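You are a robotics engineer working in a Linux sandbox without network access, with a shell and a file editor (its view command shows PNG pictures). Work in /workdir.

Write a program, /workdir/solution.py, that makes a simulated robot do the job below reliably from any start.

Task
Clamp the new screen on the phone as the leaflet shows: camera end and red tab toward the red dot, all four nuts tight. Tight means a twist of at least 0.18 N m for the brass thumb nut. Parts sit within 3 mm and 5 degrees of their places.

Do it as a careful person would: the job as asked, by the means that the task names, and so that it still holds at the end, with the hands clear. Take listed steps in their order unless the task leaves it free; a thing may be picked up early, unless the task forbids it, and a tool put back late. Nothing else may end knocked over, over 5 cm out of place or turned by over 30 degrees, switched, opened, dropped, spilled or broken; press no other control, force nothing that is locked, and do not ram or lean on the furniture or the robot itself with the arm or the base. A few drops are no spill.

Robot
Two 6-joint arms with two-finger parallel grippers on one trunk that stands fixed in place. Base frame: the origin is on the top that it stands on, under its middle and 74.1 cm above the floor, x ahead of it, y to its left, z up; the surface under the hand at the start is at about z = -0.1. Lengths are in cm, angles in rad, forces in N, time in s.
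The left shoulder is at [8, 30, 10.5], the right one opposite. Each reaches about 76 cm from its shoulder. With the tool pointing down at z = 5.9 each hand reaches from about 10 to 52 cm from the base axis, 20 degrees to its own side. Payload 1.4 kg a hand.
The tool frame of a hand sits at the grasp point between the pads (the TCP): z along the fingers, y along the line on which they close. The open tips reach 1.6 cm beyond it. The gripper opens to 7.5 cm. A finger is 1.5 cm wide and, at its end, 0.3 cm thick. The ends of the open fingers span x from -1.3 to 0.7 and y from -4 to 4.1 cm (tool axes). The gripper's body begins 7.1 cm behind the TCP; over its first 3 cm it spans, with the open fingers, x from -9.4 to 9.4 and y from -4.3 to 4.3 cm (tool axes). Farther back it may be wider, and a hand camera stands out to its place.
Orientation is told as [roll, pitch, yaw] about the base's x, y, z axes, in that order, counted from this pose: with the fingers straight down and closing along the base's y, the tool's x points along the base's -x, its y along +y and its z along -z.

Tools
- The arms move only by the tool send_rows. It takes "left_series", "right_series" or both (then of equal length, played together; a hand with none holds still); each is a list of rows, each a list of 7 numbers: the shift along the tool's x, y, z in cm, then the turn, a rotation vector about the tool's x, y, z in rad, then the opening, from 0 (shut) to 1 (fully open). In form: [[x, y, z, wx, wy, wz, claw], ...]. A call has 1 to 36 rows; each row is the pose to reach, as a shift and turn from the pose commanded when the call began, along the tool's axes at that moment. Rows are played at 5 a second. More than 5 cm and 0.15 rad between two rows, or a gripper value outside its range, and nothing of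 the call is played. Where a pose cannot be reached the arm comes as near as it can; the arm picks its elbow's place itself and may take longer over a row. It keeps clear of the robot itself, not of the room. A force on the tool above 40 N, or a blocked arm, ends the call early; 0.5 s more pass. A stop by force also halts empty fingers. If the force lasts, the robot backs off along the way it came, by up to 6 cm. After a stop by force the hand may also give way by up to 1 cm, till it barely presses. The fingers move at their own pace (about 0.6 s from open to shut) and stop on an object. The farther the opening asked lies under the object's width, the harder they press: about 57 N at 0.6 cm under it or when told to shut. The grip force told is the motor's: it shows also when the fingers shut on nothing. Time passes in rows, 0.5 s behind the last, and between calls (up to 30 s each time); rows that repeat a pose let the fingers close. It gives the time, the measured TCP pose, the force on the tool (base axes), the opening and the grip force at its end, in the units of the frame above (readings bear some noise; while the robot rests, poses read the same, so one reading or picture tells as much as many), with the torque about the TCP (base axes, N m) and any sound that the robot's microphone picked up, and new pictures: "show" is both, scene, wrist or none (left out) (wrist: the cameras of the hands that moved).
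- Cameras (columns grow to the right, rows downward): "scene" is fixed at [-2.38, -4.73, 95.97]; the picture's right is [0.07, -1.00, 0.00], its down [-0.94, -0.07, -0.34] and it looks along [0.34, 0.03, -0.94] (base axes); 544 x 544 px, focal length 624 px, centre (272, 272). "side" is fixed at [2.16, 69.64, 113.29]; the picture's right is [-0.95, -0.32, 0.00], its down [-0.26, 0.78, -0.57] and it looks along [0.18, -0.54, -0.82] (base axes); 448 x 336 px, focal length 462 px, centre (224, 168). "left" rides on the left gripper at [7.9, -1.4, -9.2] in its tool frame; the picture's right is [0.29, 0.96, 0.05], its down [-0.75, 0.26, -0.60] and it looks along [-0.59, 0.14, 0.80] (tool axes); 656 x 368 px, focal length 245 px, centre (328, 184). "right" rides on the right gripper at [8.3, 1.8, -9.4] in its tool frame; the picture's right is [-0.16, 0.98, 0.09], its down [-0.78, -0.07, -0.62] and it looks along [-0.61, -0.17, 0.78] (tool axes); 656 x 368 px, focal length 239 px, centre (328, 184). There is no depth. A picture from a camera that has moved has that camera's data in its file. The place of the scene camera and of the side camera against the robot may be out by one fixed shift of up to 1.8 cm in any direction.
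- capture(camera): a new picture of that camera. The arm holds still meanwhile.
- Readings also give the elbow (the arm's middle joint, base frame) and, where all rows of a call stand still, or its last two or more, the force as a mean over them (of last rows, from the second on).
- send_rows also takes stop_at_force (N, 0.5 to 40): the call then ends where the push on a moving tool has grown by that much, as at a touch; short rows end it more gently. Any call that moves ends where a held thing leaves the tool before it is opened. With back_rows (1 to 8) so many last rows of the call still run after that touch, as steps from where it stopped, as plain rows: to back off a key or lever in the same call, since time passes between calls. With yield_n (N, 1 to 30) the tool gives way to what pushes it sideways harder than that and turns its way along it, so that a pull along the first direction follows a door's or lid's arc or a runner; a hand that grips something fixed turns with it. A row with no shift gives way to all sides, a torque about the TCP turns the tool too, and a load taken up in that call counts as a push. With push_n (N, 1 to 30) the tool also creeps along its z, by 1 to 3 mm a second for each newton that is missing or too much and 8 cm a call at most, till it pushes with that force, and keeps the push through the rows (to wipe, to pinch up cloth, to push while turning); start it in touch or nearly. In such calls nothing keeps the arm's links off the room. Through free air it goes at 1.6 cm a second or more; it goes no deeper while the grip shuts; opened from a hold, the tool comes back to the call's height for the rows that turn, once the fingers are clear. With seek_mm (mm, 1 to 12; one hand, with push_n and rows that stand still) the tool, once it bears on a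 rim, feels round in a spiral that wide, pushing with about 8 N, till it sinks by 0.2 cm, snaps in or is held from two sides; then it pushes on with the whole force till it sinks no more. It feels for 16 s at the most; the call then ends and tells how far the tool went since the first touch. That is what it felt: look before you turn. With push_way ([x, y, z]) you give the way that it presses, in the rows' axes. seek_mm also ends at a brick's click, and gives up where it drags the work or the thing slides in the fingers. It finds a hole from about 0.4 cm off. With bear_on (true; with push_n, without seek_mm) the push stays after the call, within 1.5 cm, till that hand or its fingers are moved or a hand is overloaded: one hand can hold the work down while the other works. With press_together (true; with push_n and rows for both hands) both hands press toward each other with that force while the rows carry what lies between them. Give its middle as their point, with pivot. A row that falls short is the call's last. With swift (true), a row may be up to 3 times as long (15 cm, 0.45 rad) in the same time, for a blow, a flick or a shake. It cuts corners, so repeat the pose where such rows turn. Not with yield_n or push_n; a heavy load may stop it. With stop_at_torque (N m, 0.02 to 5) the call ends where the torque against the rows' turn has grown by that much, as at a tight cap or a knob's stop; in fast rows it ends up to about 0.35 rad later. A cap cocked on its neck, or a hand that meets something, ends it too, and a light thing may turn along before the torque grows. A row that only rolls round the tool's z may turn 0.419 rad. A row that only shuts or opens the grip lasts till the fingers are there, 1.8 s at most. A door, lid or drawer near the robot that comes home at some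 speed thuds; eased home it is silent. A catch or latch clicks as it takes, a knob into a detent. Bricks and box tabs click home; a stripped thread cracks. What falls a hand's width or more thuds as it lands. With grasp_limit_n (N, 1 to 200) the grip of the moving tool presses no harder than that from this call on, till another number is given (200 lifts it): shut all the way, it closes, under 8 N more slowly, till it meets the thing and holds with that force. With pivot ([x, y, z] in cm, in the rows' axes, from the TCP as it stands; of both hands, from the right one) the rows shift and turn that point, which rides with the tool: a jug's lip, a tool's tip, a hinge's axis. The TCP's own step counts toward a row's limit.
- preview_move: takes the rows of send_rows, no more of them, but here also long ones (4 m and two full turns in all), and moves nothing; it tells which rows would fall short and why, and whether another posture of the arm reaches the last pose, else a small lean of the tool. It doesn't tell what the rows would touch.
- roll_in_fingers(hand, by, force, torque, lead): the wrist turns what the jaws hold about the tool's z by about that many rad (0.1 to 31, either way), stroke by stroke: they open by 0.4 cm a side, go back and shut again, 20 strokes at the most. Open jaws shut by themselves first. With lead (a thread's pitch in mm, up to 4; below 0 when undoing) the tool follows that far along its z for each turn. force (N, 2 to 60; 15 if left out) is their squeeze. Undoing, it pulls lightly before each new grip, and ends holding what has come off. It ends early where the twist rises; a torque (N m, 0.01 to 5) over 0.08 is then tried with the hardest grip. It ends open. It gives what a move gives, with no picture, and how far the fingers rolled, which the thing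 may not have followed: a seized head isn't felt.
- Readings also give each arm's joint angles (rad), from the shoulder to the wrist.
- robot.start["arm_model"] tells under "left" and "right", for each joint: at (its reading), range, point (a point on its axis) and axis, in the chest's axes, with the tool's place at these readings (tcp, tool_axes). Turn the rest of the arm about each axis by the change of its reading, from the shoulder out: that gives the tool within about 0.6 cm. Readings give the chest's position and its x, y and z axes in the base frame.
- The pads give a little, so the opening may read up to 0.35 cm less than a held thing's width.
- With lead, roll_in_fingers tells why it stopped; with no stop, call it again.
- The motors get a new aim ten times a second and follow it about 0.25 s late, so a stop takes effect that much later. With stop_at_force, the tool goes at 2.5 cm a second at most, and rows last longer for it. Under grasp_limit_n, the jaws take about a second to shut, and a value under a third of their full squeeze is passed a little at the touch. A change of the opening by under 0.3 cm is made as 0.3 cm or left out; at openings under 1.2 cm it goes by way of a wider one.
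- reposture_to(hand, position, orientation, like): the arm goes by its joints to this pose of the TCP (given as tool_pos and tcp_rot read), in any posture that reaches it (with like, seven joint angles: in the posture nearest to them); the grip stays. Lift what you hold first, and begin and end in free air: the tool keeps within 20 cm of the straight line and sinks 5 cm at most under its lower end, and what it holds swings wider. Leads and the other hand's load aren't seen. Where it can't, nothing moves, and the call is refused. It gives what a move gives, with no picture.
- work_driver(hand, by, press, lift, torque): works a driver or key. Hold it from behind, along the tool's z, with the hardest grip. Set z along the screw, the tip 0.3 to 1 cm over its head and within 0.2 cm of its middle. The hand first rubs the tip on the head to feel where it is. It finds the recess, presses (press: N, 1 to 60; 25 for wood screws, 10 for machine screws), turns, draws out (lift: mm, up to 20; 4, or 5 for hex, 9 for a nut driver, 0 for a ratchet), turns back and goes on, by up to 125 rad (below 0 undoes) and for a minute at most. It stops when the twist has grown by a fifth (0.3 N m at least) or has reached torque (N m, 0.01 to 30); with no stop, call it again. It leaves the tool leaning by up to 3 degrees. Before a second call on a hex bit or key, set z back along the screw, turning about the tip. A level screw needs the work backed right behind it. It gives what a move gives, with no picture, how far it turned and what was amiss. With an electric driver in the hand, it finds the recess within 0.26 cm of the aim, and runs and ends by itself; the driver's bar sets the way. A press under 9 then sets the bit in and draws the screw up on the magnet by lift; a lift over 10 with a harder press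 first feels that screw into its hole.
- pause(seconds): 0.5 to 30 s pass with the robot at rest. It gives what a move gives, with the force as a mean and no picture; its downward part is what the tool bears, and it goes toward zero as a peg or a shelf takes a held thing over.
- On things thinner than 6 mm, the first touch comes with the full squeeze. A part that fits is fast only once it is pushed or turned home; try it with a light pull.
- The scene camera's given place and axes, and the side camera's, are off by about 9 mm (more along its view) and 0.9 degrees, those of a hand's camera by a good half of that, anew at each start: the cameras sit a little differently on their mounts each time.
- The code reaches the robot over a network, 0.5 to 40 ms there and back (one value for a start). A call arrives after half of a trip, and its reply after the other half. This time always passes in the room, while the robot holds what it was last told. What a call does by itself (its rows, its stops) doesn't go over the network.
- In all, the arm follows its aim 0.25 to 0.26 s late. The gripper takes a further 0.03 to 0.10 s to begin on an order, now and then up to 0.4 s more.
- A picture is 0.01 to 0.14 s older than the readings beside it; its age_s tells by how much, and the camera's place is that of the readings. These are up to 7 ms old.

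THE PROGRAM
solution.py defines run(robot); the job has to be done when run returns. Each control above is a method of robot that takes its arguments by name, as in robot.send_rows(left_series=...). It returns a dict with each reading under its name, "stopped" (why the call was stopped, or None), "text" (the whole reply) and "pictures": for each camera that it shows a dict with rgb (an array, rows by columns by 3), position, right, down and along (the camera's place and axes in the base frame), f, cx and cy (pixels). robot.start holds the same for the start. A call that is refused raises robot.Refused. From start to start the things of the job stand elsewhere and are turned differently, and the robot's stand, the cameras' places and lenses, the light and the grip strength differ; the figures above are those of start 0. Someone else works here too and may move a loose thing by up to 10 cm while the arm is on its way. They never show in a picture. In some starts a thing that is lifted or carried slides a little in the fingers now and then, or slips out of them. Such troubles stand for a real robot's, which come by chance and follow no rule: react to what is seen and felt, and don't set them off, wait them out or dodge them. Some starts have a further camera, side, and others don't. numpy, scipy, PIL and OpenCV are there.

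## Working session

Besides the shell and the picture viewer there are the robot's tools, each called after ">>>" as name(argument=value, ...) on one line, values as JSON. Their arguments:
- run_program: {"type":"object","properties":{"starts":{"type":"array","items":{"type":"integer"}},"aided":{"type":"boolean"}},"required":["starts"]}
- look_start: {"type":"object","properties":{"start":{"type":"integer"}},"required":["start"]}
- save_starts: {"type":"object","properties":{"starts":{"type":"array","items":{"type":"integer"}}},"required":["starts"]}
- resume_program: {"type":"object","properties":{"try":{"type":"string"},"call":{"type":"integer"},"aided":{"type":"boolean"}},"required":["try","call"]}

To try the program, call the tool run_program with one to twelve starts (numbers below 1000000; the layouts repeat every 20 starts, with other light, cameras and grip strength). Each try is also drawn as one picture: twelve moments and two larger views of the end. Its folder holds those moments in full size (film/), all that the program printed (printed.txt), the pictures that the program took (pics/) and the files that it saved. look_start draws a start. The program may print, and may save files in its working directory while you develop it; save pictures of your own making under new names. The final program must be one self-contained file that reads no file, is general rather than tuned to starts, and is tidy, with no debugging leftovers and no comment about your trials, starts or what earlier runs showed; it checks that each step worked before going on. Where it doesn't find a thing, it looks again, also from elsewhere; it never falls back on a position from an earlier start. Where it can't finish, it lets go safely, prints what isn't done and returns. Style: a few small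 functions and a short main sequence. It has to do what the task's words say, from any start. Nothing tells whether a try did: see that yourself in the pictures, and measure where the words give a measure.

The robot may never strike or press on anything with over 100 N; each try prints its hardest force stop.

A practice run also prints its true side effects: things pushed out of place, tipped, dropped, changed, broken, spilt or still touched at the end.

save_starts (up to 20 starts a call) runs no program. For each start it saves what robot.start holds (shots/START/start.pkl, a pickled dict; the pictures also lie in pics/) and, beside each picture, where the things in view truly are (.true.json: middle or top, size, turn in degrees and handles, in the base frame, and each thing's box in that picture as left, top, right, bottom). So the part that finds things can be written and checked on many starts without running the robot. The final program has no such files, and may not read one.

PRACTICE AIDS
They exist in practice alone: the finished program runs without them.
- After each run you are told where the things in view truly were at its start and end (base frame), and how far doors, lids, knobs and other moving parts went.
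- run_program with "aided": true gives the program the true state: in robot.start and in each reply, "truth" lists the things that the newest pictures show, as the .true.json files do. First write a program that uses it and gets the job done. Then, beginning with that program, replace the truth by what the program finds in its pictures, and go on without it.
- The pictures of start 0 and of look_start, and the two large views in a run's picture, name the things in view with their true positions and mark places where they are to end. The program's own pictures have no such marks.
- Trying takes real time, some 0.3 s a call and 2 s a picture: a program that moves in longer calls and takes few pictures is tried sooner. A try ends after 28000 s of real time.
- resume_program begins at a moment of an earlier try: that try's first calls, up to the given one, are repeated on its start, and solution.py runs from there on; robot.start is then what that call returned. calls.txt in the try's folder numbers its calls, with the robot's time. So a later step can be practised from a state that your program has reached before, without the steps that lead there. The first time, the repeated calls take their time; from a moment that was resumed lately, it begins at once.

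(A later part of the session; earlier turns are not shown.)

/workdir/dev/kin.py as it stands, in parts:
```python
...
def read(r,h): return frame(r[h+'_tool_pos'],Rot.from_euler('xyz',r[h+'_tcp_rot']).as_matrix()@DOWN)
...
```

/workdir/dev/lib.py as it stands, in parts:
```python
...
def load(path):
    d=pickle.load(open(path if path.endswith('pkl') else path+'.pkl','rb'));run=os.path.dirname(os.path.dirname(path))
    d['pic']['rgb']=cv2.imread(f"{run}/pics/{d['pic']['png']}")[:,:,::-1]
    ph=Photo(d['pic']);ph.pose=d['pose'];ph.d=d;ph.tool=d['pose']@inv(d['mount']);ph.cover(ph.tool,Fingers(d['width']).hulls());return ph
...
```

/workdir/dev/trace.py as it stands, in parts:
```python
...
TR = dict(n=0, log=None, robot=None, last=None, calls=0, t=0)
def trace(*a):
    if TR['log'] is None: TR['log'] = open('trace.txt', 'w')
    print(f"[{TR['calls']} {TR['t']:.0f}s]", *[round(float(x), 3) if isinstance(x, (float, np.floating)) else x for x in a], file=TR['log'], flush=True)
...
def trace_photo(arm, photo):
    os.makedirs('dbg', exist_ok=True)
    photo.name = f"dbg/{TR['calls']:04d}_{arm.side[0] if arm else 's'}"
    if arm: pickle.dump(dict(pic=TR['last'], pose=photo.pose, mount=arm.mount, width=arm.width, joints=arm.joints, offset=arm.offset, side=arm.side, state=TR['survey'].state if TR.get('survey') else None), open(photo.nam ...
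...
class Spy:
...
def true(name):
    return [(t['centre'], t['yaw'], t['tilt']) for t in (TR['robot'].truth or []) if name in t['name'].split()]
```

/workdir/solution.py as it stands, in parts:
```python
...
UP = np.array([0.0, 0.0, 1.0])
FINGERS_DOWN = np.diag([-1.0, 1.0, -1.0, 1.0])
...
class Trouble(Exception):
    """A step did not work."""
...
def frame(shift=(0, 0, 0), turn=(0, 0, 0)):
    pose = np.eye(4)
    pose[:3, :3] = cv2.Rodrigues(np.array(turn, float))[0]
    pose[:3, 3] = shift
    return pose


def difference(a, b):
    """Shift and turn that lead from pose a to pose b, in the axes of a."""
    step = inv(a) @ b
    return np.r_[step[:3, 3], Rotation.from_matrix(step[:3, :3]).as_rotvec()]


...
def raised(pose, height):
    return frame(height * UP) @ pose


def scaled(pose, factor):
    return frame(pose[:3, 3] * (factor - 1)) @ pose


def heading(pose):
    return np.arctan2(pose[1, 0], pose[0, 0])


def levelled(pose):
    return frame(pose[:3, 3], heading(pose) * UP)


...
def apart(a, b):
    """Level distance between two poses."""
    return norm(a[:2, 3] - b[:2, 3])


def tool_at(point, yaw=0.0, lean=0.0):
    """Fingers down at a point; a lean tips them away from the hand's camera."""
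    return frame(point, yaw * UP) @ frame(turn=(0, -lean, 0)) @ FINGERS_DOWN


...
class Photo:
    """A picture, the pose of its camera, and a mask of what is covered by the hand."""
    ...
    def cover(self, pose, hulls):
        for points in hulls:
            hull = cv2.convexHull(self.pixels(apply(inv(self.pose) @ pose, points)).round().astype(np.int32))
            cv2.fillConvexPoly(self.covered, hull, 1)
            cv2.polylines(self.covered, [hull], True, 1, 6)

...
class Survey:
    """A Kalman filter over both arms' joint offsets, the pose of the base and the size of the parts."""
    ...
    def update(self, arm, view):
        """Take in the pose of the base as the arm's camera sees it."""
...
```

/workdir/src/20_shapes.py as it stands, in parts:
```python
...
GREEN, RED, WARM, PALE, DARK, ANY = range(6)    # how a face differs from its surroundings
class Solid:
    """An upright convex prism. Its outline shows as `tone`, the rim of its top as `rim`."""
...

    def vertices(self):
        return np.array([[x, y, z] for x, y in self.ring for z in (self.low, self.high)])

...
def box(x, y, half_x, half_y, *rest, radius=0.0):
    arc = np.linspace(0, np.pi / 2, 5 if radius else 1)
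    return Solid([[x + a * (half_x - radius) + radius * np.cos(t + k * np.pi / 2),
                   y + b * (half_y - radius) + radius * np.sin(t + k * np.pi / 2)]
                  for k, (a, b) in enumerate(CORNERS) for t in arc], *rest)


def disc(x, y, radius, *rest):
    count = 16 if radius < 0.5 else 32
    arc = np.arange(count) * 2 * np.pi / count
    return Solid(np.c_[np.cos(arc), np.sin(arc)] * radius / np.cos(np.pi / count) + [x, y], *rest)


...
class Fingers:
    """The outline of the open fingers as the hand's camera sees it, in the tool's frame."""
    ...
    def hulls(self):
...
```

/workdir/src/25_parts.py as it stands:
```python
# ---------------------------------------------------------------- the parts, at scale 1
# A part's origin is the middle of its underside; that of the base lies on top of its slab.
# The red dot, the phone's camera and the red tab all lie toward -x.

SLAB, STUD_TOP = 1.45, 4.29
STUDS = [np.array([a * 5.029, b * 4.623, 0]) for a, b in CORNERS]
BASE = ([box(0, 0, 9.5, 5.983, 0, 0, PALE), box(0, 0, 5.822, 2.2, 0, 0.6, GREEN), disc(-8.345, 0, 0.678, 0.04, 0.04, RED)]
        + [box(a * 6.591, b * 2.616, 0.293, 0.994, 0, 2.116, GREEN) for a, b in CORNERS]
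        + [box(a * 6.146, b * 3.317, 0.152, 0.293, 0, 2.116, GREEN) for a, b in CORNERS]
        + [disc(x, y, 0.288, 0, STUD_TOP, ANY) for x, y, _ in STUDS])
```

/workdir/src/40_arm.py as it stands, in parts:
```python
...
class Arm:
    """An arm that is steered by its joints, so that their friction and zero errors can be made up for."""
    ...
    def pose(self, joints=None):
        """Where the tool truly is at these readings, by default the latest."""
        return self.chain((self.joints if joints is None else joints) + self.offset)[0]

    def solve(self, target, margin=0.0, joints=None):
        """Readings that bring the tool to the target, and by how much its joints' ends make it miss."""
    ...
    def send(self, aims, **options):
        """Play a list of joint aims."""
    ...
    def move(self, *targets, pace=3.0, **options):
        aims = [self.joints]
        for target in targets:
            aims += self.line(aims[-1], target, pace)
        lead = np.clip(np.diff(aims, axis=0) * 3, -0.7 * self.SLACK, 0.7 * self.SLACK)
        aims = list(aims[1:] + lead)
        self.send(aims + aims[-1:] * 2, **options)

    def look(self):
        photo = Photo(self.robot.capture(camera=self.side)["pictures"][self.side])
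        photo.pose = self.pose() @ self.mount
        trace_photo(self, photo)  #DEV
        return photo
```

View /workdir/v/c.png

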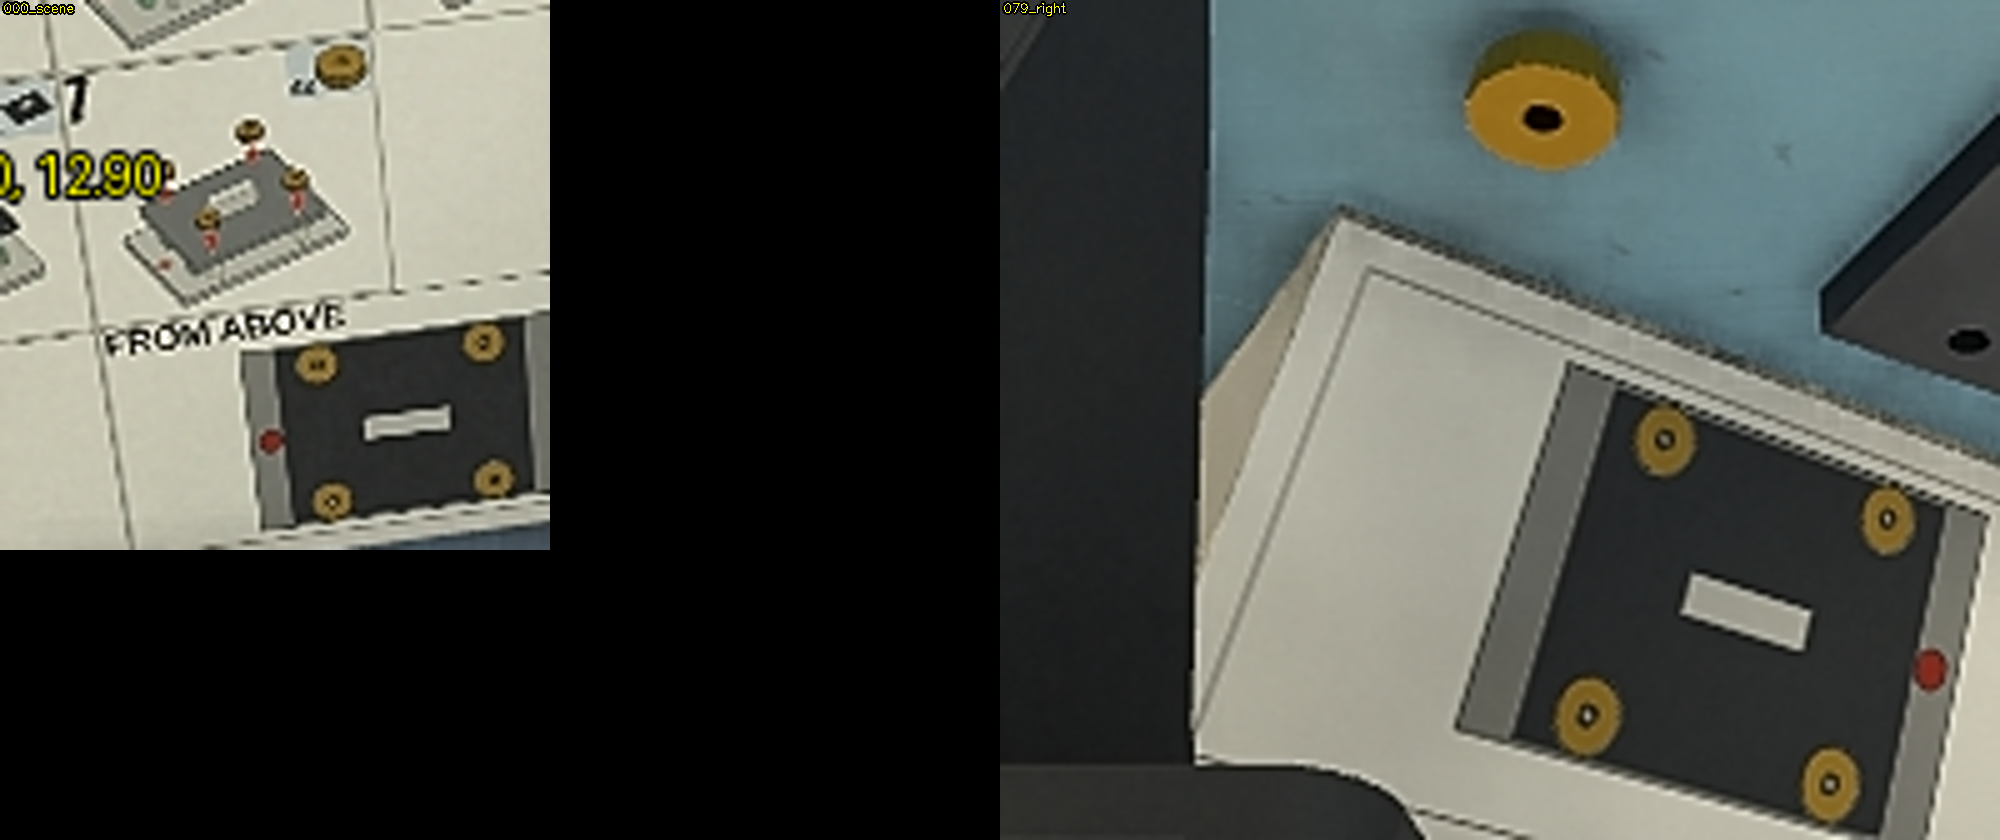

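```bash
cd /workdir && cat >> src/25_parts.py <<'E'
E
python3 - <<'E'
s=open('/workdir/src/25_parts.py').read().rstrip('\n')+'''

# grip: half of the width that the fingers close on, height of their tips, and their force
Kind = namedtuple("Kind", "name solids size ways half_grip tips force seats")
PHONE = Kind("phone", [box(0, 0, 6.2, 2.95, 0, 0.7, None, radius=0.8), box(0, 0, 6.03, 2.786, 0.7, 0.7, DARK, radius=0.58),
                       box(0, 0, 5.745, 2.54, 0.7, 0.7, PALE, radius=0.41), box(0.803, 0.824, 3.645, 1.525, 0.7, 0.7, DARK),
                       box(-4.442, 1.232, 1, 1, 0.7, 0.7, DARK, radius=0.3), box(-4.442, -1.236, 1, 1, 0.7, 0.7, WARM)],
             (6.2, 2.95, 0.7), 1, 2.95, 0.1, 20, [(0, 0, 0.6)])
SCREEN = Kind("screen", [box(0, 0, 6.2, 2.94, 0, 0.25, DARK, radius=0.76),
                         Solid([[-5.987, -2.751], [-4.165, -2.751], [-5.987, -1.285]], 0.25, 0.25, RED)],
              (6.2, 2.95, 0.25), 1, 2.95, -0.15, 10, [(0, 0, 1.3)])
PAD = Kind("pad", [box(0, 0, 6.15, 2.89, 0.12, 0.98, WARM, PALE, radius=0.6)], (6.15, 2.9, 1), 2, 2.9, 0.25, 8, [(0, 0, 1.55)])
SLEEVE = Kind("sleeve", [disc(0, 0, 0.75, 0.14, 2.6, PALE, PALE), disc(0, 0, 0.33, 2.6, 2.6, DARK)],
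              (0.75, 0.75, 2.6), 0, 0.75, 1.4, 12, STUDS)
PLATE = Kind("plate", [box(0, 0, 7.5, 5.8, 0, 0.96, ANY, ANY), box(0, 0, 2.58, 0.69, 0.96, 3.1, None),
                       box(0, 0, 2.58, 0.69, 3.1, 3.1, PALE)] + [disc(x, y, 0.38, 0.96, 0.96, ANY) for x, y, _ in STUDS],
             (7.5, 5.8, 3.2), 2, 0.7, 1.3, 50, [(0, 0, 2.6)])
NUT = Kind("nut", [disc(0, 0, 1.18, 0.62, 1.3, WARM, PALE), disc(0, 0, 0.295, 1.3, 1.3, DARK)],
           (1.2, 1.2, 1.3), 0, 1.2, 0.3, 15, [stud + 3.56 * UP for stud in STUDS])


'''
open('/workdir/src/25_parts.py','w').write(s)
s=open('/workdir/src/20_shapes.py').read()
s=s.replace('''    def vertices(self):''','''    def shifted(self, by):
        return Solid(self.ring + by[:2], self.low + by[2], self.high + by[2], self.tone, self.rim)

    def vertices(self):''')
open('/workdir/src/20_shapes.py','w').write(s)
s=open('/workdir/src/40_arm.py').read()
s=s.replace('''    def look(self):''','''    def nudge(self, goal, rows=1, **options):
        """A short step to the joints `goal`, each joint's aim leading by what its friction takes."""
        start, way = self.joints, np.sign(goal - self.joints)
        lead = way * np.clip(way * (self.aim - start), 0.75 * self.SLACK, 1.6 * self.SLACK)
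        lead = np.where(abs(goal - start) > 0.0006, lead, (self.aim - start) * 0.7)
        self.send([start + lead + (goal - start) * min(1, k / rows) for k in range(1, rows + 2)], **options)

    def settle(self, target, within=0.05, tries=5):
        goal = self.solve(target, 0.015)[0]
        for _ in range(tries):
            miss = difference(self.pose(), self.pose(goal))
            trace("    settle", miss * [10, 10, 10, 1e3, 1e3, 1e3], (goal - self.joints) * 1e3)  #DEV
            if norm(miss * [1, 1, 0.5, 3, 3, 3]) < within:
                break
            self.nudge(goal, 1 + int(norm(miss[:3]) / 0.5 + norm(miss[3:]) / 0.08))

    def grip(self, width, force=None, rows=2):
        self.claw = min(1.0, width / 7.5)
        self.send([self.aim] * rows, **({"grasp_limit_n": force} if force else {}))

    def look(self):''').replace('''        trace_photo(self, photo)''','''        photo.cover(self.pose(), Fingers(self.width).hulls())
        trace_photo(self, photo)''')
s=s.rstrip('\n')+'''

    def calibrate(self):
        """Find how the camera sits on the hand from the outline of the fingers."""
        photo = Photo(self.robot.capture(camera=self.side)["pictures"][self.side])
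        fit = photo.fit([Fingers(self.width)], photo.pose @ inv(self.mount), 1, [0.5] * 3 + [0.007] * 3, 1.2)
        self.mount = inv(fit.pose) @ photo.pose


'''
open('/workdir/src/40_arm.py','w').write(s)
E
cat > dev/e4.py <<'E'
def run(robot):
    robot=Spy(robot);arms=[Arm(robot,s) for s in('left','right')]
    T={}
    def truth():
        for t in robot.truth: 
            if t['name'].split()[-1] in ('phone','screen','pad','plate'): T[t['name'].split()[-1]]=[]
            elif t['name'].split()[-1] in T and TR['calls']: continue
            T.setdefault(t['name'].split()[-1],[]).append(frame(t['centre'][:2]+[t['foot_top_z'][0]],np.radians(t['yaw'])*UP))
    truth()
    sc=robot.start['truth'][0]['size'][0]/19
    sv=TR['survey']=Survey(arms,raised(T['base'][0],SLAB*sc),sc)
    trace('true',sv.state[12:],sc)
    built=list(BASE)
    def bearing(arm,P): return np.arctan2(*(P[:2,3]-arm.points[0,:2])[::-1])
    def see_base(arm,ph,first=False):
        f=ph.fit(built,sv.base,sv.scale,[2,2,2,.1,.1,.1],3,(20,14,10,8,5,3,2,2)) if first else ph.fit(built,sv.base,sv.scale,[.5,.5,.5,.02,.02,.03],0,(10,8,5,3,2,2))
        trace('base',f.share,f.count);view=inv(ph.pose)@f.pose;sv.update(arm,view);return arm.pose()@arm.mount@view
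    for arm in arms[::-1]:
        arm.calibrate();arm.home=arm.pose()
        for i,(tw,back,h) in enumerate(((0,4,11),(1.2,3,9),(-1.2,3,9))):
            arm.move(tool_at([*sv.base[:2,3],h],bearing(arm,sv.base)+tw)@frame([back,0,0]));see_base(arm,arm.look(),True)
        arm.move(arm.home)
    trace(sv.state[:12]*1000,sv.state[12:16],sv.scale)
    def travel(arm,P,z=9):
        a=arm.pose();arm.move(raised(a,max(0,z-a[2,3])),raised(P,max(0,z-P[2,3])),P)
    def doubt(kind,a=1,t=.02): return [a,a,a if kind.ways else .15,t,t,.1 if kind.ways else .001]
    def pick(arm,kind,P,S):
        s=sv.scale
        yaws=[0,np.pi] if kind.ways else [bearing(arm,P)-heading(P)]
        tw=lambda Q:abs((heading(Q@FINGERS_DOWN)-bearing(arm,Q)+np.pi)%(2*np.pi)-np.pi)
        opts=[(tool_at([0,0,kind.tips*s+1.6],y),S@frame(turn=k*UP)) for y in yaws for k in (np.arange(kind.ways or 36)*2*np.pi/(kind.ways or 36))]
        G,S=min(opts,key=lambda o:max(tw(P@o[0]),tw(o[1]@o[0])))
        arm.claw=min(1,(2*kind.half_grip*s+1.6)/7.5)
        top=(kind.size[2]-kind.tips)*s
        travel(arm,raised(P@G,top+3))
        for h,span in ((top+.7,2.5),(None,0)):
            f=arm.look().fit(kind.solids,P,s,doubt(kind),span);trace(kind.name,f.share,f.count,difference(P,f.pose),true(kind.name)[:1]);P=f.pose if kind.ways else levelled(f.pose)
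            if f.share<.5: raise Trouble('lost '+kind.name)
            if h: arm.move(raised(P@G,h),pace=1);arm.settle(raised(P@G,h),.1,3)
        arm.nudge(arm.solve(P@G)[0],4);trace('down',difference(arm.pose(),P@G))
        arm.grip(0,kind.force,6);H=inv(arm.pose())@P;trace('width',arm.width,2*kind.half_grip*sc)
        arm.move(raised(arm.pose(),3),pace=1)
        f=arm.look().fit(kind.solids,arm.pose()@H,s,doubt(kind,.5,.05 if kind.ways else .02));H2=inv(arm.pose())@f.pose;trace('held',f.share,f.count,difference(H,H2),difference(inv(G),H2))
        return H2,S
    def place(arm,kind,H,S,entry,end):
        s=sv.scale;L=inv(sv.base)@S
        travel(arm,raised(S,entry*s+1.2)@inv(H),10.5)
        for h in (.7,.3,.2,None):
            ph=arm.look();f=ph.fit(kind.solids,arm.pose()@H,s,doubt(kind,.3,.03 if kind.ways else .01),0,(5,3,2,2));H2=inv(arm.pose())@f.pose;trace('held',f.share,f.count,difference(H,H2)*[10,10,10,1e3,1e3,1e3]);H=H2
            ph.cover(scaled(f.pose,1),[x.vertices()*s for x in kind.solids[:2]])
            S=see_base(arm,ph)@L;trace('off',difference(S,arm.pose()@H)*[10,10,10,1e3,1e3,1e3])
            if h: arm.settle(S@frame((entry*s+h)*UP)@inv(H),.04,4)
        for z in (entry*s-.4,end):
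            arm.nudge(arm.solve(S@frame(z*UP)@inv(H))[0],4);trace('off',difference(S,arm.pose()@H)*[10,10,10,1e3,1e3,1e3])
        arm.look();trace('true',true('base'),true(kind.name))
        if kind is NUT: return
        arm.grip(arm.width+.8,None,3);arm.move(raised(arm.pose(),4),pace=1);arm.look();trace('true',true('base'),true(kind.name))
    near=lambda n:sorted(T[n],key=lambda P:abs(norm(P[:2,3]-arms[1].points[0,:2])-30))
    try:
        for kind,entry in ((PHONE,1.52),(SCREEN,.82),(PAD,.57),(SLEEVE,4.29),(PLATE,1.69),(NUT,.73)):
            for seat,P in zip(kind.seats,near(kind.name)):
                arm=min(arms,key=lambda a:norm(P[:2,3]-a.points[0,:2]))
                for a in arms:
                    if a is not arm and apart(a.pose(),a.home)>3: travel(a,a.home)
                trace('=====',kind.name,arm.side)
                H,S=pick(arm,kind,P,sv.base@frame(np.array(seat)*sv.scale));place(arm,kind,H,S,entry,.6 if kind is SLEEVE else -.1)
                if kind is NUT: 
                    pickle.dump(dict(state=sv.state,spread=sv.spread,arms=[(a.mount,a.aim,a.claw) for a in arms],H=H),open('state.pkl','wb'));return
    except Trouble as e: print(e)
E
cat > dev.sh <<'E'
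#!/bin/sh
# dev build: sources + tracing + an experiment
cd /workdir && cat src/*.py dev/trace.py "$@" > solution.py
E
chmod +x dev.sh; ./dev.sh dev/e4.py; python3 - <<'E'
import json,glob,numpy as np
for s in range(20):
    T={}
    for f in glob.glob(f'/workdir/shots/{s}/pics/*.true.json')+glob.glob(f'/workdir/shots/{s+20}/pics/*.true.json'):
        for t in json.load(open(f))['things']: T[(t['name'].split()[-1],round(t['centre'][0]/2),round(t['centre'][1]/2))]=t
    print(s,' '.join(f"{k[0][:2]}({t['centre'][0]:.0f},{t['centre'][1]:.0f}"+(f",{t['yaw']:.0f})" if k[0] not in('nut','sleeve') else ')') for n in('base','phone','screen','pad','plate','sleeve','nut','leaflet') for k,t in T.items() if k[0]==n))
E
```

```text
0 ba(25,5,-131) ph(25,24,-179) sc(23,32,-166) pa(42,22,-59) pl(43,4,-94) sl(20,-18) sl(36,-24) sl(28,-14) sl(50,-13) nu(36,-11) nu(45,-14) nu(62,-15) nu(45,-10) le(61,11,-77)
1 ba(31,12,-77) ph(27,29,-167) sc(23,37,167) pa(43,34,-95) pl(46,16,103) sl(24,-7) sl(15,-1) sl(31,-12) sl(21,1) nu(13,-23) nu(15,9) nu(27,-20) nu(41,-6) le(63,18,-79)
2 ba(22,13,6) ph(33,27,163) sc(33,39,-178) pa(47,29,-94) pl(43,7,-92) sl(31,-0) sl(27,-16) sl(39,-21) sl(22,-3) nu(16,-21) nu(38,-10) nu(46,-9) nu(52,-15)
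3 ba(26,5,3) ph(31,18,167) sc(32,28,178) pa(42,30,-89) pl(45,3,-88) sl(44,-8) sl(43,15) sl(26,-17) sl(39,-23) nu(12,-18) nu(20,16) nu(33,-8) nu(26,-6)
4 ba(19,12,155) ph(27,25,172) sc(27,34,164) pa(37,28,-92) pl(41,7,-93) sl(33,-0) sl(15,-8) sl(28,-9) sl(22,-10) nu(30,-17) nu(38,-6) nu(27,-5) nu(34,-12)
5 ba(25,4,16) ph(24,23,-178) sc(20,31,-163) pa(35,30,-67) pl(43,6,-78) sl(26,-28) sl(40,18) sl(40,-15) sl(48,-18) nu(40,-23) nu(20,-12) nu(12,-4) nu(31,-5) le(59,13,-79)
6 ba(28,2,-107) ph(51,26,-101) sc(33,30,171) pa(32,21,179) pl(44,2,-103) sl(10,-13) sl(55,-25) sl(24,-19) sl(26,-12) nu(21,-16) nu(12,8) nu(15,-1) nu(28,-23)
7 ba(30,-10,162) ph(35,19,157) sc(32,30,179) pa(48,26,-101) pl(46,2,-100) sl(24,-23) sl(31,4) sl(22,15) sl(52,14) nu(42,-17) nu(19,-26) nu(38,-29) nu(39,-22)
8 ba(31,-4,94) ph(27,13,-179) sc(28,23,-164) pa(43,19,-85) pl(44,3,-85) sl(31,-29) sl(11,1) sl(19,-14) sl(30,-19) nu(48,-25) nu(13,-37) nu(33,-39) nu(32,-23)
9 ba(26,14,-78) ph(22,33,-161) sc(19,42,-175) pa(33,43,-90) pl(40,19,-78) sl(14,-10) sl(44,3) sl(32,-14) sl(14,1) nu(11,16) nu(10,-14) nu(36,-1) nu(28,-11) le(57,22,-78)
10 ba(25,-5,-104) ph(29,11,164) sc(30,22,171) pa(40,15,-98) pl(39,-12,-104) sl(15,-33) sl(37,-34) sl(28,-25) sl(14,-0) nu(3,-16) nu(7,-9) nu(19,-37) nu(38,2)
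11 ba(23,-10,-12) ph(30,11,167) sc(32,19,173) pa(48,14,-95) pl(44,-6,84) sl(39,-20) sl(4,-15) sl(36,-27) sl(17,5) nu(36,-23) nu(30,-26) nu(31,-37) nu(25,-28)
12 ba(22,-10,-75) ph(29,21,170) sc(29,31,173) pa(45,26,-110) pl(43,4,-90) sl(9,-17) sl(31,-6) sl(31,13) sl(36,14) nu(13,-23) nu(45,-30) nu(17,-28) nu(33,-24)
13 ba(20,-4,-174) ph(19,23,-162) sc(21,32,-173) pa(31,26,-91) pl(37,10,-87) sl(34,-23) sl(40,-17) sl(20,-26) sl(40,-11) nu(12,-19) nu(24,-20) nu(33,-12) nu(17,-26) le(55,5,-86)
14 ba(22,-1,12) ph(32,23,-166) sc(27,34,-179) pa(47,26,-91) pl(47,4,-177) sl(46,-9) sl(52,-11) sl(22,-11) sl(39,-20) nu(24,-22) nu(32,9) nu(29,-16) nu(36,-13)
15 ba(20,-1,92) ph(22,19,179) sc(20,30,-158) pa(37,28,-58) pl(37,-2,97) sl(6,-14) sl(30,18) sl(10,-10) sl(12,-22) nu(4,8) nu(28,-17) nu(41,-14) nu(30,-27) le(56,7,-83)
16 ba(27,7,-88) ph(27,22,-175) sc(26,33,-148) pa(38,34,-96) pl(42,10,-90) sl(14,2) sl(42,23) sl(28,-10) sl(33,-8) nu(36,-13) nu(13,16) nu(28,-16) nu(19,-20) le(61,8,-85)
17 ba(17,-2,14) ph(28,13,179) sc(26,24,-176) pa(41,17,-80) pl(40,-1,-52) sl(14,-22) sl(35,-16) sl(26,-34) sl(19,-19) nu(26,-24) nu(32,-20) nu(47,-29) nu(42,-24)
18 ba(32,10,-87) ph(30,28,180) sc(27,37,174) pa(44,37,-47) pl(47,13,92) sl(22,11) sl(16,23) sl(35,-9) sl(38,-20) nu(18,-1) nu(48,-16) nu(20,-10) nu(36,-14) le(64,14,-84)
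19 ba(23,10,-92) ph(21,26,-178) sc(22,35,167) pa(38,27,-65) pl(37,9,-98) sl(23,-9) sl(12,-9) sl(10,6) sl(7,-7) nu(30,-4) nu(14,-5) nu(21,-4) nu(34,-7) le(55,7,-93)
```

>>> run_program(starts=[4,13,0], aided=true)

```text
start 4: the program ran to its end; ended at 139 s after 111 calls; force stops 0; side effects: sp screen is still touched; picture: runs/008_start4/film.png
truly, at the start (base frame, cm): press base middle [18.8, 11.7, 1.9], turned 155.0 degrees; screenless phone middle [26.7, 25.3, 1.0], turned 172.0 degrees; red-tabbed screen middle [27.3, 34.0, 0.8], turned 164.0 degrees; orange press pad middle [36.6, 28.0, -0.3], turned -92.0 degrees; press plate middle [40.6, 6.9, 0.7], turned -93.0 degrees; white stop sleeve middle [32.8, -0.5, 0.4], turned -89.0 degrees; white stop sleeve middle [15.4, -8.2, 0.4], turned 61.0 degrees; white stop sleeve middle [28.5, -9.2, 0.4], turned -157.0 degrees; white stop sleeve middle [22.3, -10.5, 0.4], turned 89.0 degrees; brass thumb nut middle [30.2, -16.6, -0.2], turned -91.0 degrees; brass thumb nut middle [38.5, -5.9, -0.2], turned 18.0 degrees; brass thumb nut middle [27.2, -4.9, -0.2], turned 44.0 degrees; brass thumb nut middle [33.8, -11.7, -0.2], turned 31.0 degrees; green button middle [35.7, 45.5, -0.3], turned -91.0 degrees; torch block middle [36.4, 50.6, 0.0], turned 144.0 degrees; corner guard middle [24.1, 47.4, 0.2], turned -92.0 degrees
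truly, at the end (base frame, cm): press base middle [18.8, 11.7, 1.9], turned 155.0 degrees; screenless phone middle [19.0, 11.1, 2.1], turned 157.0 degrees; red-tabbed screen middle [18.7, 11.6, 2.5], turned 153.0 degrees; orange press pad middle [18.7, 11.6, 3.1], turned -25.0 degrees; press plate middle [40.6, 6.9, 0.7], turned -93.0 degrees; white stop sleeve middle [32.8, -0.5, 0.4], turned -89.0 degrees; white stop sleeve middle [15.4, -8.2, 0.4], turned 61.0 degrees; white stop sleeve middle [28.5, -9.2, 0.4], turned -157.0 degrees; white stop sleeve middle [22.3, -10.5, 0.4], turned 89.0 degrees; brass thumb nut middle [30.2, -16.6, -0.2], turned -91.0 degrees; brass thumb nut middle [38.5, -5.9, -0.2], turned 18.0 degrees; brass thumb nut middle [27.2, -4.9, -0.2], turned 44.0 degrees; brass thumb nut middle [33.8, -11.7, -0.2], turned 31.0 degrees; corner guard middle [24.1, 47.4, 0.2], turned -92.0 degrees; green button middle [35.7, 45.5, -0.3], turned -91.0 degrees; screen press leaflet middle [57.4, 6.8, 12.4], turned -93.0 degrees
the left arm was stopped (out of reach)

start 13: the program ran to its end; ended at 71 s after 50 calls; force stops 0; side effects: none; picture: runs/008_start13/film.png
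truly, at the start (base frame, cm): press base middle [19.8, -4.0, 2.0], turned -174.0 degrees; screenless phone middle [19.0, 22.7, 1.1], turned -162.0 degrees; red-tabbed screen middle [20.9, 31.5, 0.9], turned -173.0 degrees; orange press pad middle [31.1, 26.5, -0.3], turned -91.0 degrees; press plate middle [37.2, 9.6, 0.8], turned -87.0 degrees; white stop sleeve middle [33.8, -22.6, 0.5], turned 49.0 degrees; white stop sleeve middle [40.2, -16.7, 0.5], turned 117.0 degrees; white stop sleeve middle [20.5, -26.1, 0.5], turned -65.0 degrees; white stop sleeve middle [40.0, -10.9, 0.5], turned -45.0 degrees; brass thumb nut middle [11.5, -19.3, -0.1], turned 36.0 degrees; brass thumb nut middle [24.1, -20.3, -0.1], turned -178.0 degrees; brass thumb nut middle [32.9, -12.3, -0.1], turned -55.0 degrees; brass thumb nut middle [16.6, -25.5, -0.1], turned 170.0 degrees; green button middle [32.4, 52.8, -0.3], turned -32.0 degrees; screen press leaflet middle [54.8, 5.4, 11.8], turned -86.0 degrees; lamp lens middle [39.7, 61.5, -0.2], turned -85.0 degrees
truly, at the end (base frame, cm): press base middle [19.8, -4.0, 2.0], turned -174.0 degrees; screenless phone middle [20.3, -3.8, 2.2], turned -173.0 degrees; red-tabbed screen middle [20.9, 31.5, 0.9], turned -173.0 degrees; orange press pad middle [31.1, 26.5, -0.3], turned -91.0 degrees; press plate middle [37.2, 9.6, 0.8], turned -87.0 degrees; white stop sleeve middle [33.8, -22.6, 0.5], turned 49.0 degrees; white stop sleeve middle [40.2, -16.7, 0.5], turned 117.0 degrees; white stop sleeve middle [20.5, -26.1, 0.5], turned -65.0 degrees; white stop sleeve middle [40.0, -10.9, 0.5], turned -45.0 degrees; brass thumb nut middle [11.5, -19.3, -0.1], turned 36.0 degrees; brass thumb nut middle [24.1, -20.3, -0.1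], turned -178.0 degrees; brass thumb nut middle [32.9, -12.3, -0.1], turned -55.0 degrees; brass thumb nut middle [16.6, -25.5, -0.1], turned 170.0 degrees; charge gauge middle [20.7, 46.9, 0.7], turned -87.0 degrees; corner guard middle [14.6, 46.3, 0.2], turned -125.0 degrees; corner guard middle [8.8, 46.5, 0.2], turned -37.0 degrees
the left arm was stopped (out of reach)

start 0: the program crashed; ended at 204 s after 175 calls; force stops 0; side effects: sp pad is still touched; picture: runs/008_start0/film.png
truly, at the start (base frame, cm): press base middle [24.8, 5.1, 2.5], turned -131.0 degrees; screenless phone middle [24.7, 23.9, 1.7], turned -179.0 degrees; red-tabbed screen middle [22.8, 32.3, 1.5], turned -166.0 degrees; orange press pad middle [42.3, 21.8, 0.3], turned -59.0 degrees; press plate middle [43.1, 4.3, 1.3], turned -94.0 degrees; white stop sleeve middle [19.5, -18.3, 1.1], turned 99.0 degrees; white stop sleeve middle [36.3, -24.1, 1.1], turned 125.0 degrees; white stop sleeve middle [27.9, -14.1, 1.1], turned -25.0 degrees; white stop sleeve middle [49.7, -13.3, 1.1], turned 177.0 degrees; brass thumb nut middle [36.5, -11.2, 0.5], turned 141.0 degrees; brass thumb nut middle [44.7, -13.9, 0.5], turned 37.0 degrees; brass thumb nut middle [61.8, -15.3, 0.5], turned 41.0 degrees; brass thumb nut middle [44.7, -9.6, 0.5], turned 28.0 degrees; screen press leaflet middle [60.7, 11.3, 12.9], turned -77.0 degrees; lamp lens middle [35.3, 64.7, 0.4], turned -79.0 degrees
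truly, at the end (base frame, cm): press base middle [24.8, 5.1, 2.5], turned -131.0 degrees; screenless phone middle [25.0, 5.6, 2.7], turned -134.0 degrees; red-tabbed screen middle [25.1, 5.0, 3.1], turned -129.0 degrees; orange press pad middle [40.1, 29.8, 10.1], turned -1.0 degrees; press plate middle [43.1, 4.3, 1.3], turned -94.0 degrees; white stop sleeve middle [19.5, -18.3, 1.1], turned 99.0 degrees; white stop sleeve middle [25.0, -1.2, 2.4], turned 167.0 degrees; white stop sleeve middle [36.6, 9.7, 0.5], turned 73.0 degrees; white stop sleeve middle [49.7, -13.3, 1.1], turned 177.0 degrees; brass thumb nut middle [36.5, -11.2, 0.5], turned 141.0 degrees; brass thumb nut middle [44.7, -13.9, 0.5], turned 37.0 degrees; brass thumb nut middle [61.8, -15.3, 0.5], turned 41.0 degrees; brass thumb nut middle [44.7, -9.6, 0.5], turned 28.0 degrees; screen press leaflet middle [60.7, 11.3, 12.9], turned -77.0 degrees; charge gauge middle [20.6, 48.8, 1.2], turned -78.0 degrees; torch block middle [24.4, 52.5, 0.6], turned -156.0 degrees
Traceback (most recent call last):
  File "solution.py", line 576, in run
    H,S=pick(arm,kind,P,sv.base@frame(np.array(seat)*sv.scale));place(arm,kind,H,S,entry,.6 if kind is SLEEVE else -.1)
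                                                                ~~~~~^^^^^^^^^^^^^^^^^^^^^^^^^^^^^^^^^^^^^^^^^^^^^^^^^^
  File "solution.py", line 567, in place
    arm.grip(arm.width+.8,None,3);arm.move(raised(arm.pose(),4),pace=1);arm.look();trace('true',true('base'),true(kind.name))
                                  ~~~~~~~~^^^^^^^^^^^^^^^^^^^^^^^^^^^^^
  File "solution.py", line 397, in move
    self.send(aims + aims[-1:] * 2, **options)
    ~~~~~~~~~^^^^^^^^^^^^^^^^^^^^^^^^^^^^^^^^^
  File "solution.py", line 370, in send
    self.note(self.robot.send_rows(**{self.side + "_series": rows}, **options))
              ~~~~~~~~~~~~~~~~~~~~^^^^^^^^^^^^^^^^^^^^^^^^^^^^^^^^^^^^^^^^^^^^
  File "solution.py", line 502, in call
    r = getattr(s.r, name)(**k); TR['calls'] += 1
Refused: row 1 steps farther than a row can; nothing moved
```

```bash
cd /workdir && grep -v "  mv " runs/008_start4/trace.txt | sed -n 14,120p | cut -c1-170; tail -3 runs/008_start4/trace.txt | cut -c1-400
```

```text
[16 35s] [ 10.56 -12.38  22.43   7.04  30.15   6.44 -27.48  24.63  12.4   65.14  -0.25   1.94] [18.15 11.88  0.32  2.67] 0.923
[16 35s] ===== phone left
[18 37s] phone 0.783 293 [ 1.19 -0.04  0.07  0.01  0.04 -0.04] [([26.7, 25.3, 1.0], 172.0, 0)]
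[19 39s]     settle [ 0.21 -1.26  0.02  2.71 -1.78  6.26] [ 4.64 -2.47  2.04 -1.49 -2.45 -1.61]
[20 40s]     settle [ 0.33 -0.5  -0.53  1.45  3.12  1.22] [ 1.28  1.   -2.65  4.71 -1.5   0.04]
[21 40s] phone 0.789 295 [-0.01  0.08 -0.11 -0.01  0.   -0.  ] [([26.7, 25.3, 1.0], 172.0, 0)]
[22 41s] down [ 0.09  0.02 -0.    0.   -0.   -0.  ]
[23 44s] width 5.43 5.496
[25 46s] held 0.771 259 [ 0.05  0.06 -0.01 -0.   -0.01 -0.  ] [ 0.14  0.04  0.04 -0.   -0.01  0.  ]
[27 49s] held 0.78 262 [ 0.36  0.03  0.32  2.82 -1.82  0.07]
[27 49s] base 0.901 281
[27 49s] survey miss [-0.75 -0.76  0.16  2.34  5.5   0.24]
[27 49s] off [  0.31   0.66  25.64   7.7  -16.55 -10.84]
[27 49s]     settle [ -0.06   0.59   4.58  -7.84 -16.53 -10.76] [  5.22  -7.45  23.54 -28.    13.92  15.98]
[28 50s]     settle [-0.35  0.22 -1.54 -4.8  -6.95  3.11] [ 3.86 -5.33 -2.42  3.42  7.29  0.73]
[29 51s]     settle [-0.46 -0.18 -0.98  8.05 -1.69 -4.09] [-4.99 -4.28 -0.22 -0.43 -6.67 -0.96]
[30 52s]     settle [ 0.72 -0.85  0.42  0.01  5.07  0.97] [ 2.96  4.   -1.27  1.91 -2.07  2.02]
[32 53s] held 0.78 262 [ 0.07  0.02  0.05  0.   -0.43 -0.7 ]
[32 53s] base 0.906 279
[32 53s] survey miss [-0.48 -0.07  0.08  0.71 -2.84 -0.73]
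[32 53s] off [ 0.23  0.08 20.09 -4.11  4.64 -0.75]
[32 53s]     settle [-0.26  0.13  3.08  4.11  4.63 -0.8 ] [ -4.8    7.37   6.4  -11.29  -5.7   -3.98]
[33 54s]     settle [ 0.03 -0.47  1.02  5.23 -1.37  3.22] [-0.54 -0.96  5.   -7.46 -4.19 -3.78]
[34 55s]     settle [ 0.16 -0.19  0.28  2.17  3.6   3.23] [-0.81  2.74 -0.9   0.53 -3.47 -4.02]
[35 55s] held 0.774 260 [-0.07  0.04  0.    2.51 26.5  -0.88]
[35 55s] base 0.908 268
[35 55s] survey miss [ 0.54 -0.61  0.32 -1.71  1.43  3.49]
[35 55s] off [ 0.6   0.36 17.06 -1.87 26.57 -1.67]
[35 55s]     settle [-1.02  0.39  1.09  1.91 26.57 -1.58] [-11.43  27.12 -17.86  14.12 -12.71  -9.83]
[36 56s]     settle [-1.89  0.16 -0.03  0.35  0.24 -3.42] [-4.31  6.11 -6.2   0.19 -0.35 -0.88]
[37 57s]     settle [-1.51 -0.13 -0.79 -1.48 -9.02 -5.34] [ 0.43 -3.44 -1.49 -2.71  5.02  5.83]
[38 58s]     settle [-0.52 -0.17 -0.36  2.41 -3.83 -3.43] [-1.14 -2.92  0.73 -2.29 -0.61  2.31]
[40 59s] held 0.781 264 [-0.22 -0.   -0.09  2.82 60.05 -0.92]
[40 59s] base 0.916 283
[40 59s] survey miss [ 0.51 -0.84  0.44  0.6   3.3   4.29]
[40 59s] off [-1.04  1.87 15.47  9.56 63.08  1.24]
[41 61s] off [ 0.88  0.88 10.3   3.39 -3.2   6.5 ]
[42 62s] off [-0.35  0.76  9.18  3.49  1.71  4.46]
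[43 62s] true [([18.8, 11.7, 1.9], 155.0, 0)] [([19.3, 11.4, 2.1], 155.0, 7)]
[46 66s] true [([18.8, 11.7, 1.9], 155.0, 0)] [([19.3, 11.4, 2.1], 155.0, 7)]
[46 66s] ===== screen left
[48 70s] screen 0.85 119 [ 0.74  0.05 -0.08 -0.   -0.01 -0.02] [([27.3, 34.0, 0.8], 164.0, 0)]
[49 71s]     settle [ 2.34  1.21  2.62 -3.52  8.73  8.17] [ -2.36   3.87   9.1   -6.36   6.7  -10.51]
[50 72s]     settle [-0.44  1.29 -2.07 -4.61 -2.51 -4.95] [-2.65 -3.38 -6.03  5.25  3.23  2.28]
[51 73s]     settle [-2.71  0.04 -0.99 -3.54 -7.45  6.02] [ 5.36 -0.44 -5.13 -2.65  0.21 -0.71]
[53 74s] screen 0.879 123 [-0.05  0.12  0.04 -0.    0.   -0.  ] [([27.3, 34.0, 0.8], 164.0, 0)]
[54 75s] down [ 0.1   0.    0.05 -0.   -0.   -0.  ]
[55 78s] width 5.43 5.496
[57 80s] held 0.933 98 [-0.02  0.07 -0.05 -0.01 -0.   -0.  ] [-0.05 -0.    0.06 -0.01  0.    0.  ]
[59 83s] held 0.867 91 [-0.08  0.07  0.02  0.25 -1.36  0.86]
[59 83s] base 0.89 275
[59 83s] survey miss [-0.49  0.54 -0.19 -0.33  1.   -2.73]
[59 83s] off [-0.29 -1.29 18.85 -6.14  0.15 -7.51]
[59 83s]     settle [ 0.27 -1.18  4.3   6.16  0.04 -7.5 ] [ -0.06   3.74  14.36 -20.57  -5.64   7.47]
[60 84s]     settle [ 0.97 -1.11  0.13  6.21 -1.64  1.54] [ 2.51 -5.13  5.34 -4.28 -4.99  1.01]
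[61 85s]     settle [ 0.36  0.05 -0.82  3.15  2.29 -2.51] [-2.5  -1.74 -1.25  3.82 -3.82 -0.01]
[62 86s]     settle [ 0.21 -1.08 -0.49  3.22 -1.62  3.57] [ 3.22 -2.12 -0.31 -0.41 -2.25 -0.32]
[64 87s] held 0.762 80 [ 0.08  0.11  0.44  7.79 14.21 -5.26]
[64 87s] base 0.876 276
[64 87s] survey miss [-0.65  0.48  0.54 -0.38 -0.43 -2.03]
[64 87s] off [ 0.52  1.28 14.44 13.46 13.66 -6.59]
[64 87s]     settle [ -0.71   1.17   3.84 -13.41  13.57  -6.89] [-1.75 22.65 -3.87 -0.86  6.63  4.85]
[65 88s]     settle [ 0.02 -0.5  -0.2  -4.25  2.8  -1.75] [ 3.27  4.38 -4.75  4.64  2.69  4.96]
[66 89s]     settle [-0.89  0.27 -0.57  0.92 -5.9  -0.68] [-1.47 -3.75  0.3  -2.29  1.63 -0.72]
[67 90s]     settle [ 0.65 -0.58 -0.14  0.76 -0.91  3.25] [ 3.38 -2.42  1.6  -0.37 -0.36  0.14]
[69 91s] held 0.771 81 [ 0.01 -0.03  0.01 11.97 66.28  5.19]
[69 91s] base 0.898 263
[69 91s] survey miss [-0.15 -0.05  0.2   3.05 -1.   -2.83]
[69 91s] off [ 0.48  1.12 11.56 16.47 67.03  4.97]
[69 91s]     settle [ -1.42   0.94   1.98 -16.79  67.04   4.  ] [-11.96  72.1  -51.73  47.95 -11.38 -17.31]
[70 92s]     settle [-1.24 -0.4   1.13  0.16 -1.16  4.32] [ 0.45  5.4  -0.97 -5.57  0.28 -3.84]
[71 93s]     settle [-0.41  0.1   0.82  0.42 -2.21  1.32] [-0.36  0.2   2.8  -5.19  0.53 -1.63]
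[72 94s]     settle [-0.23  0.23  0.84  0.65 -1.25 -1.67] [-1.33 -0.03  3.31 -4.66  0.01  0.37]
[74 95s] held 0.819 86 [ 0.38  0.1   0.33 23.73 83.16 -8.37]
[74 95s] base 0.902 268
[74 95s] survey miss [ 0.19 -0.8  -0.34 -1.02 -2.12  2.4 ]
[74 95s] off [  0.6    0.95  11.27  20.08  83.21 -12.98]
[75 97s] off [ 1.25  0.88 11.97  8.71 -1.89 -4.34]
[76 98s] off [ 0.7   0.86 11.16  8.73  0.22 -0.36]
[77 98s] true [([18.8, 11.7, 1.9], 155.0, 0)] [([18.8, 11.6, 2.8], 155.0, 4), ([57.4, 6.8, 12.4], -93.0, 0)]
[80 102s] true [([18.8, 11.7, 1.9], 155.0, 0)] [([18.7, 11.6, 2.5], 154.0, 7), ([57.4, 6.8, 12.4], -93.0, 0)]
[80 102s] ===== pad left
[82 107s] pad 1.0 154 [-0.04 -0.57  0.05  0.01  0.01 -0.02] [([36.6, 28.0, -0.3], -92.0, 0)]
[83 108s]     settle [ 1.52  0.05  3.06  2.06  9.94 -1.67] [ 0.13  8.04  5.25 -9.63  9.46  1.84]
[84 109s]     settle [-0.49 -1.03 -0.97  6.46 -6.05  0.03] [-1.61 -0.7  -4.49 10.53 -7.05 -1.55]
[85 110s]     settle [-1.98  1.23 -0.94 -3.69 -4.23  3.82] [ 3.95 -0.49 -4.18  0.39 -3.56  0.06]
[87 111s] pad 1.0 154 [ 0.27 -0.05  0.03 -0.    0.   -0.  ] [([36.6, 28.0, -0.3], -92.0, 0)]
[88 113s] down [-0.01 -0.08  0.1  -0.    0.   -0.  ]
[89 116s] width 5.17 5.403
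[91 117s] held 0.965 109 [ 0.07 -0.12  0.35 -0.01 -0.    0.  ] [-0.07 -0.02  0.47 -0.    0.    0.  ]
[93 122s] held 0.821 92 [-0.05 -0.07  0.03 -0.43 -1.87 -1.74]
[93 122s] base 0.869 271
[93 122s] survey miss [-0.34  0.55 -0.19 -0.28  1.85 -0.85]
[93 122s] off [  0.34   0.98  17.98  -0.05   4.38 -11.3 ]
[93 122s]     settle [  0.38  -0.99   5.72  -0.07  -4.36 -11.31] [  3.52   2.92  20.24 -27.09   1.87  14.82]
[94 124s]     settle [ 0.67 -0.02  0.22  1.95  0.18  0.65] [ 0.06 -2.52  3.48 -1.62 -1.85 -0.6 ]
[95 124s]     settle [ 0.49  0.29 -0.01 -1.1   2.07 -1.32] [-0.37  0.01  0.35  1.98  0.12  0.97]
[96 125s]     settle [-0.32 -0.2  -0.08  0.99 -1.84  0.67] [ 0.23 -0.66 -0.03 -1.4  -0.12 -0.45]
[97 125s] held 0.755 83 [-0.12 -0.04  2.86 -2.05  4.58 -2.35]
[97 125s] base 0.854 270
[97 125s] survey miss [-0.78 -0.03  0.16  2.49 -0.58 -1.38]
[97 125s] off [ 0.04 -0.32 14.7  -3.75  4.24 -0.92]
[97 125s]     settle [ 0.11  0.28  6.43 -3.74 -4.25 -0.91] [  2.34   5.79  20.61 -28.65   5.19   3.23]
[98 126s]     settle [ 0.65  0.45  5.54 -2.8  -2.25 -2.93] [  1.18   3.72  19.3  -23.86   3.49   4.11]
[99 128s]     settle [-0.06  0.34  4.15 -0.76 -2.07  0.05] [ -0.37   4.    13.17 -18.72   1.57  -0.43]
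[100 129s]     settle [-0.19  0.29  4.05 -0.76 -2.07  0.05] [ -0.43   4.39  12.35 -18.3    1.57  -0.49]
[102 130s] held 0.67 73 [  0.35  -0.05  -0.02  -3.88 -49.01  -0.1 ]
[109 137s] off [ -0.6   -1.49  13.76 -10.73  -5.99   2.72]
[110 137s] true [([18.8, 11.7, 1.9], 155.0, 0)] [([18.8, 11.7, 3.7], -25.0, 3)]
[111 139s]   mv l [17.98 11.82  4.42] lag [  7  71  57 -84  20   9] F [0.1, -0.2, 1.0] w 5.62 0.1 [('left hand out of reach, approached as far as the arm can', "row 1 (row 1: the arm can't take that pose from this posture; short by 0.0 cm and 0.052 rad)")]
```

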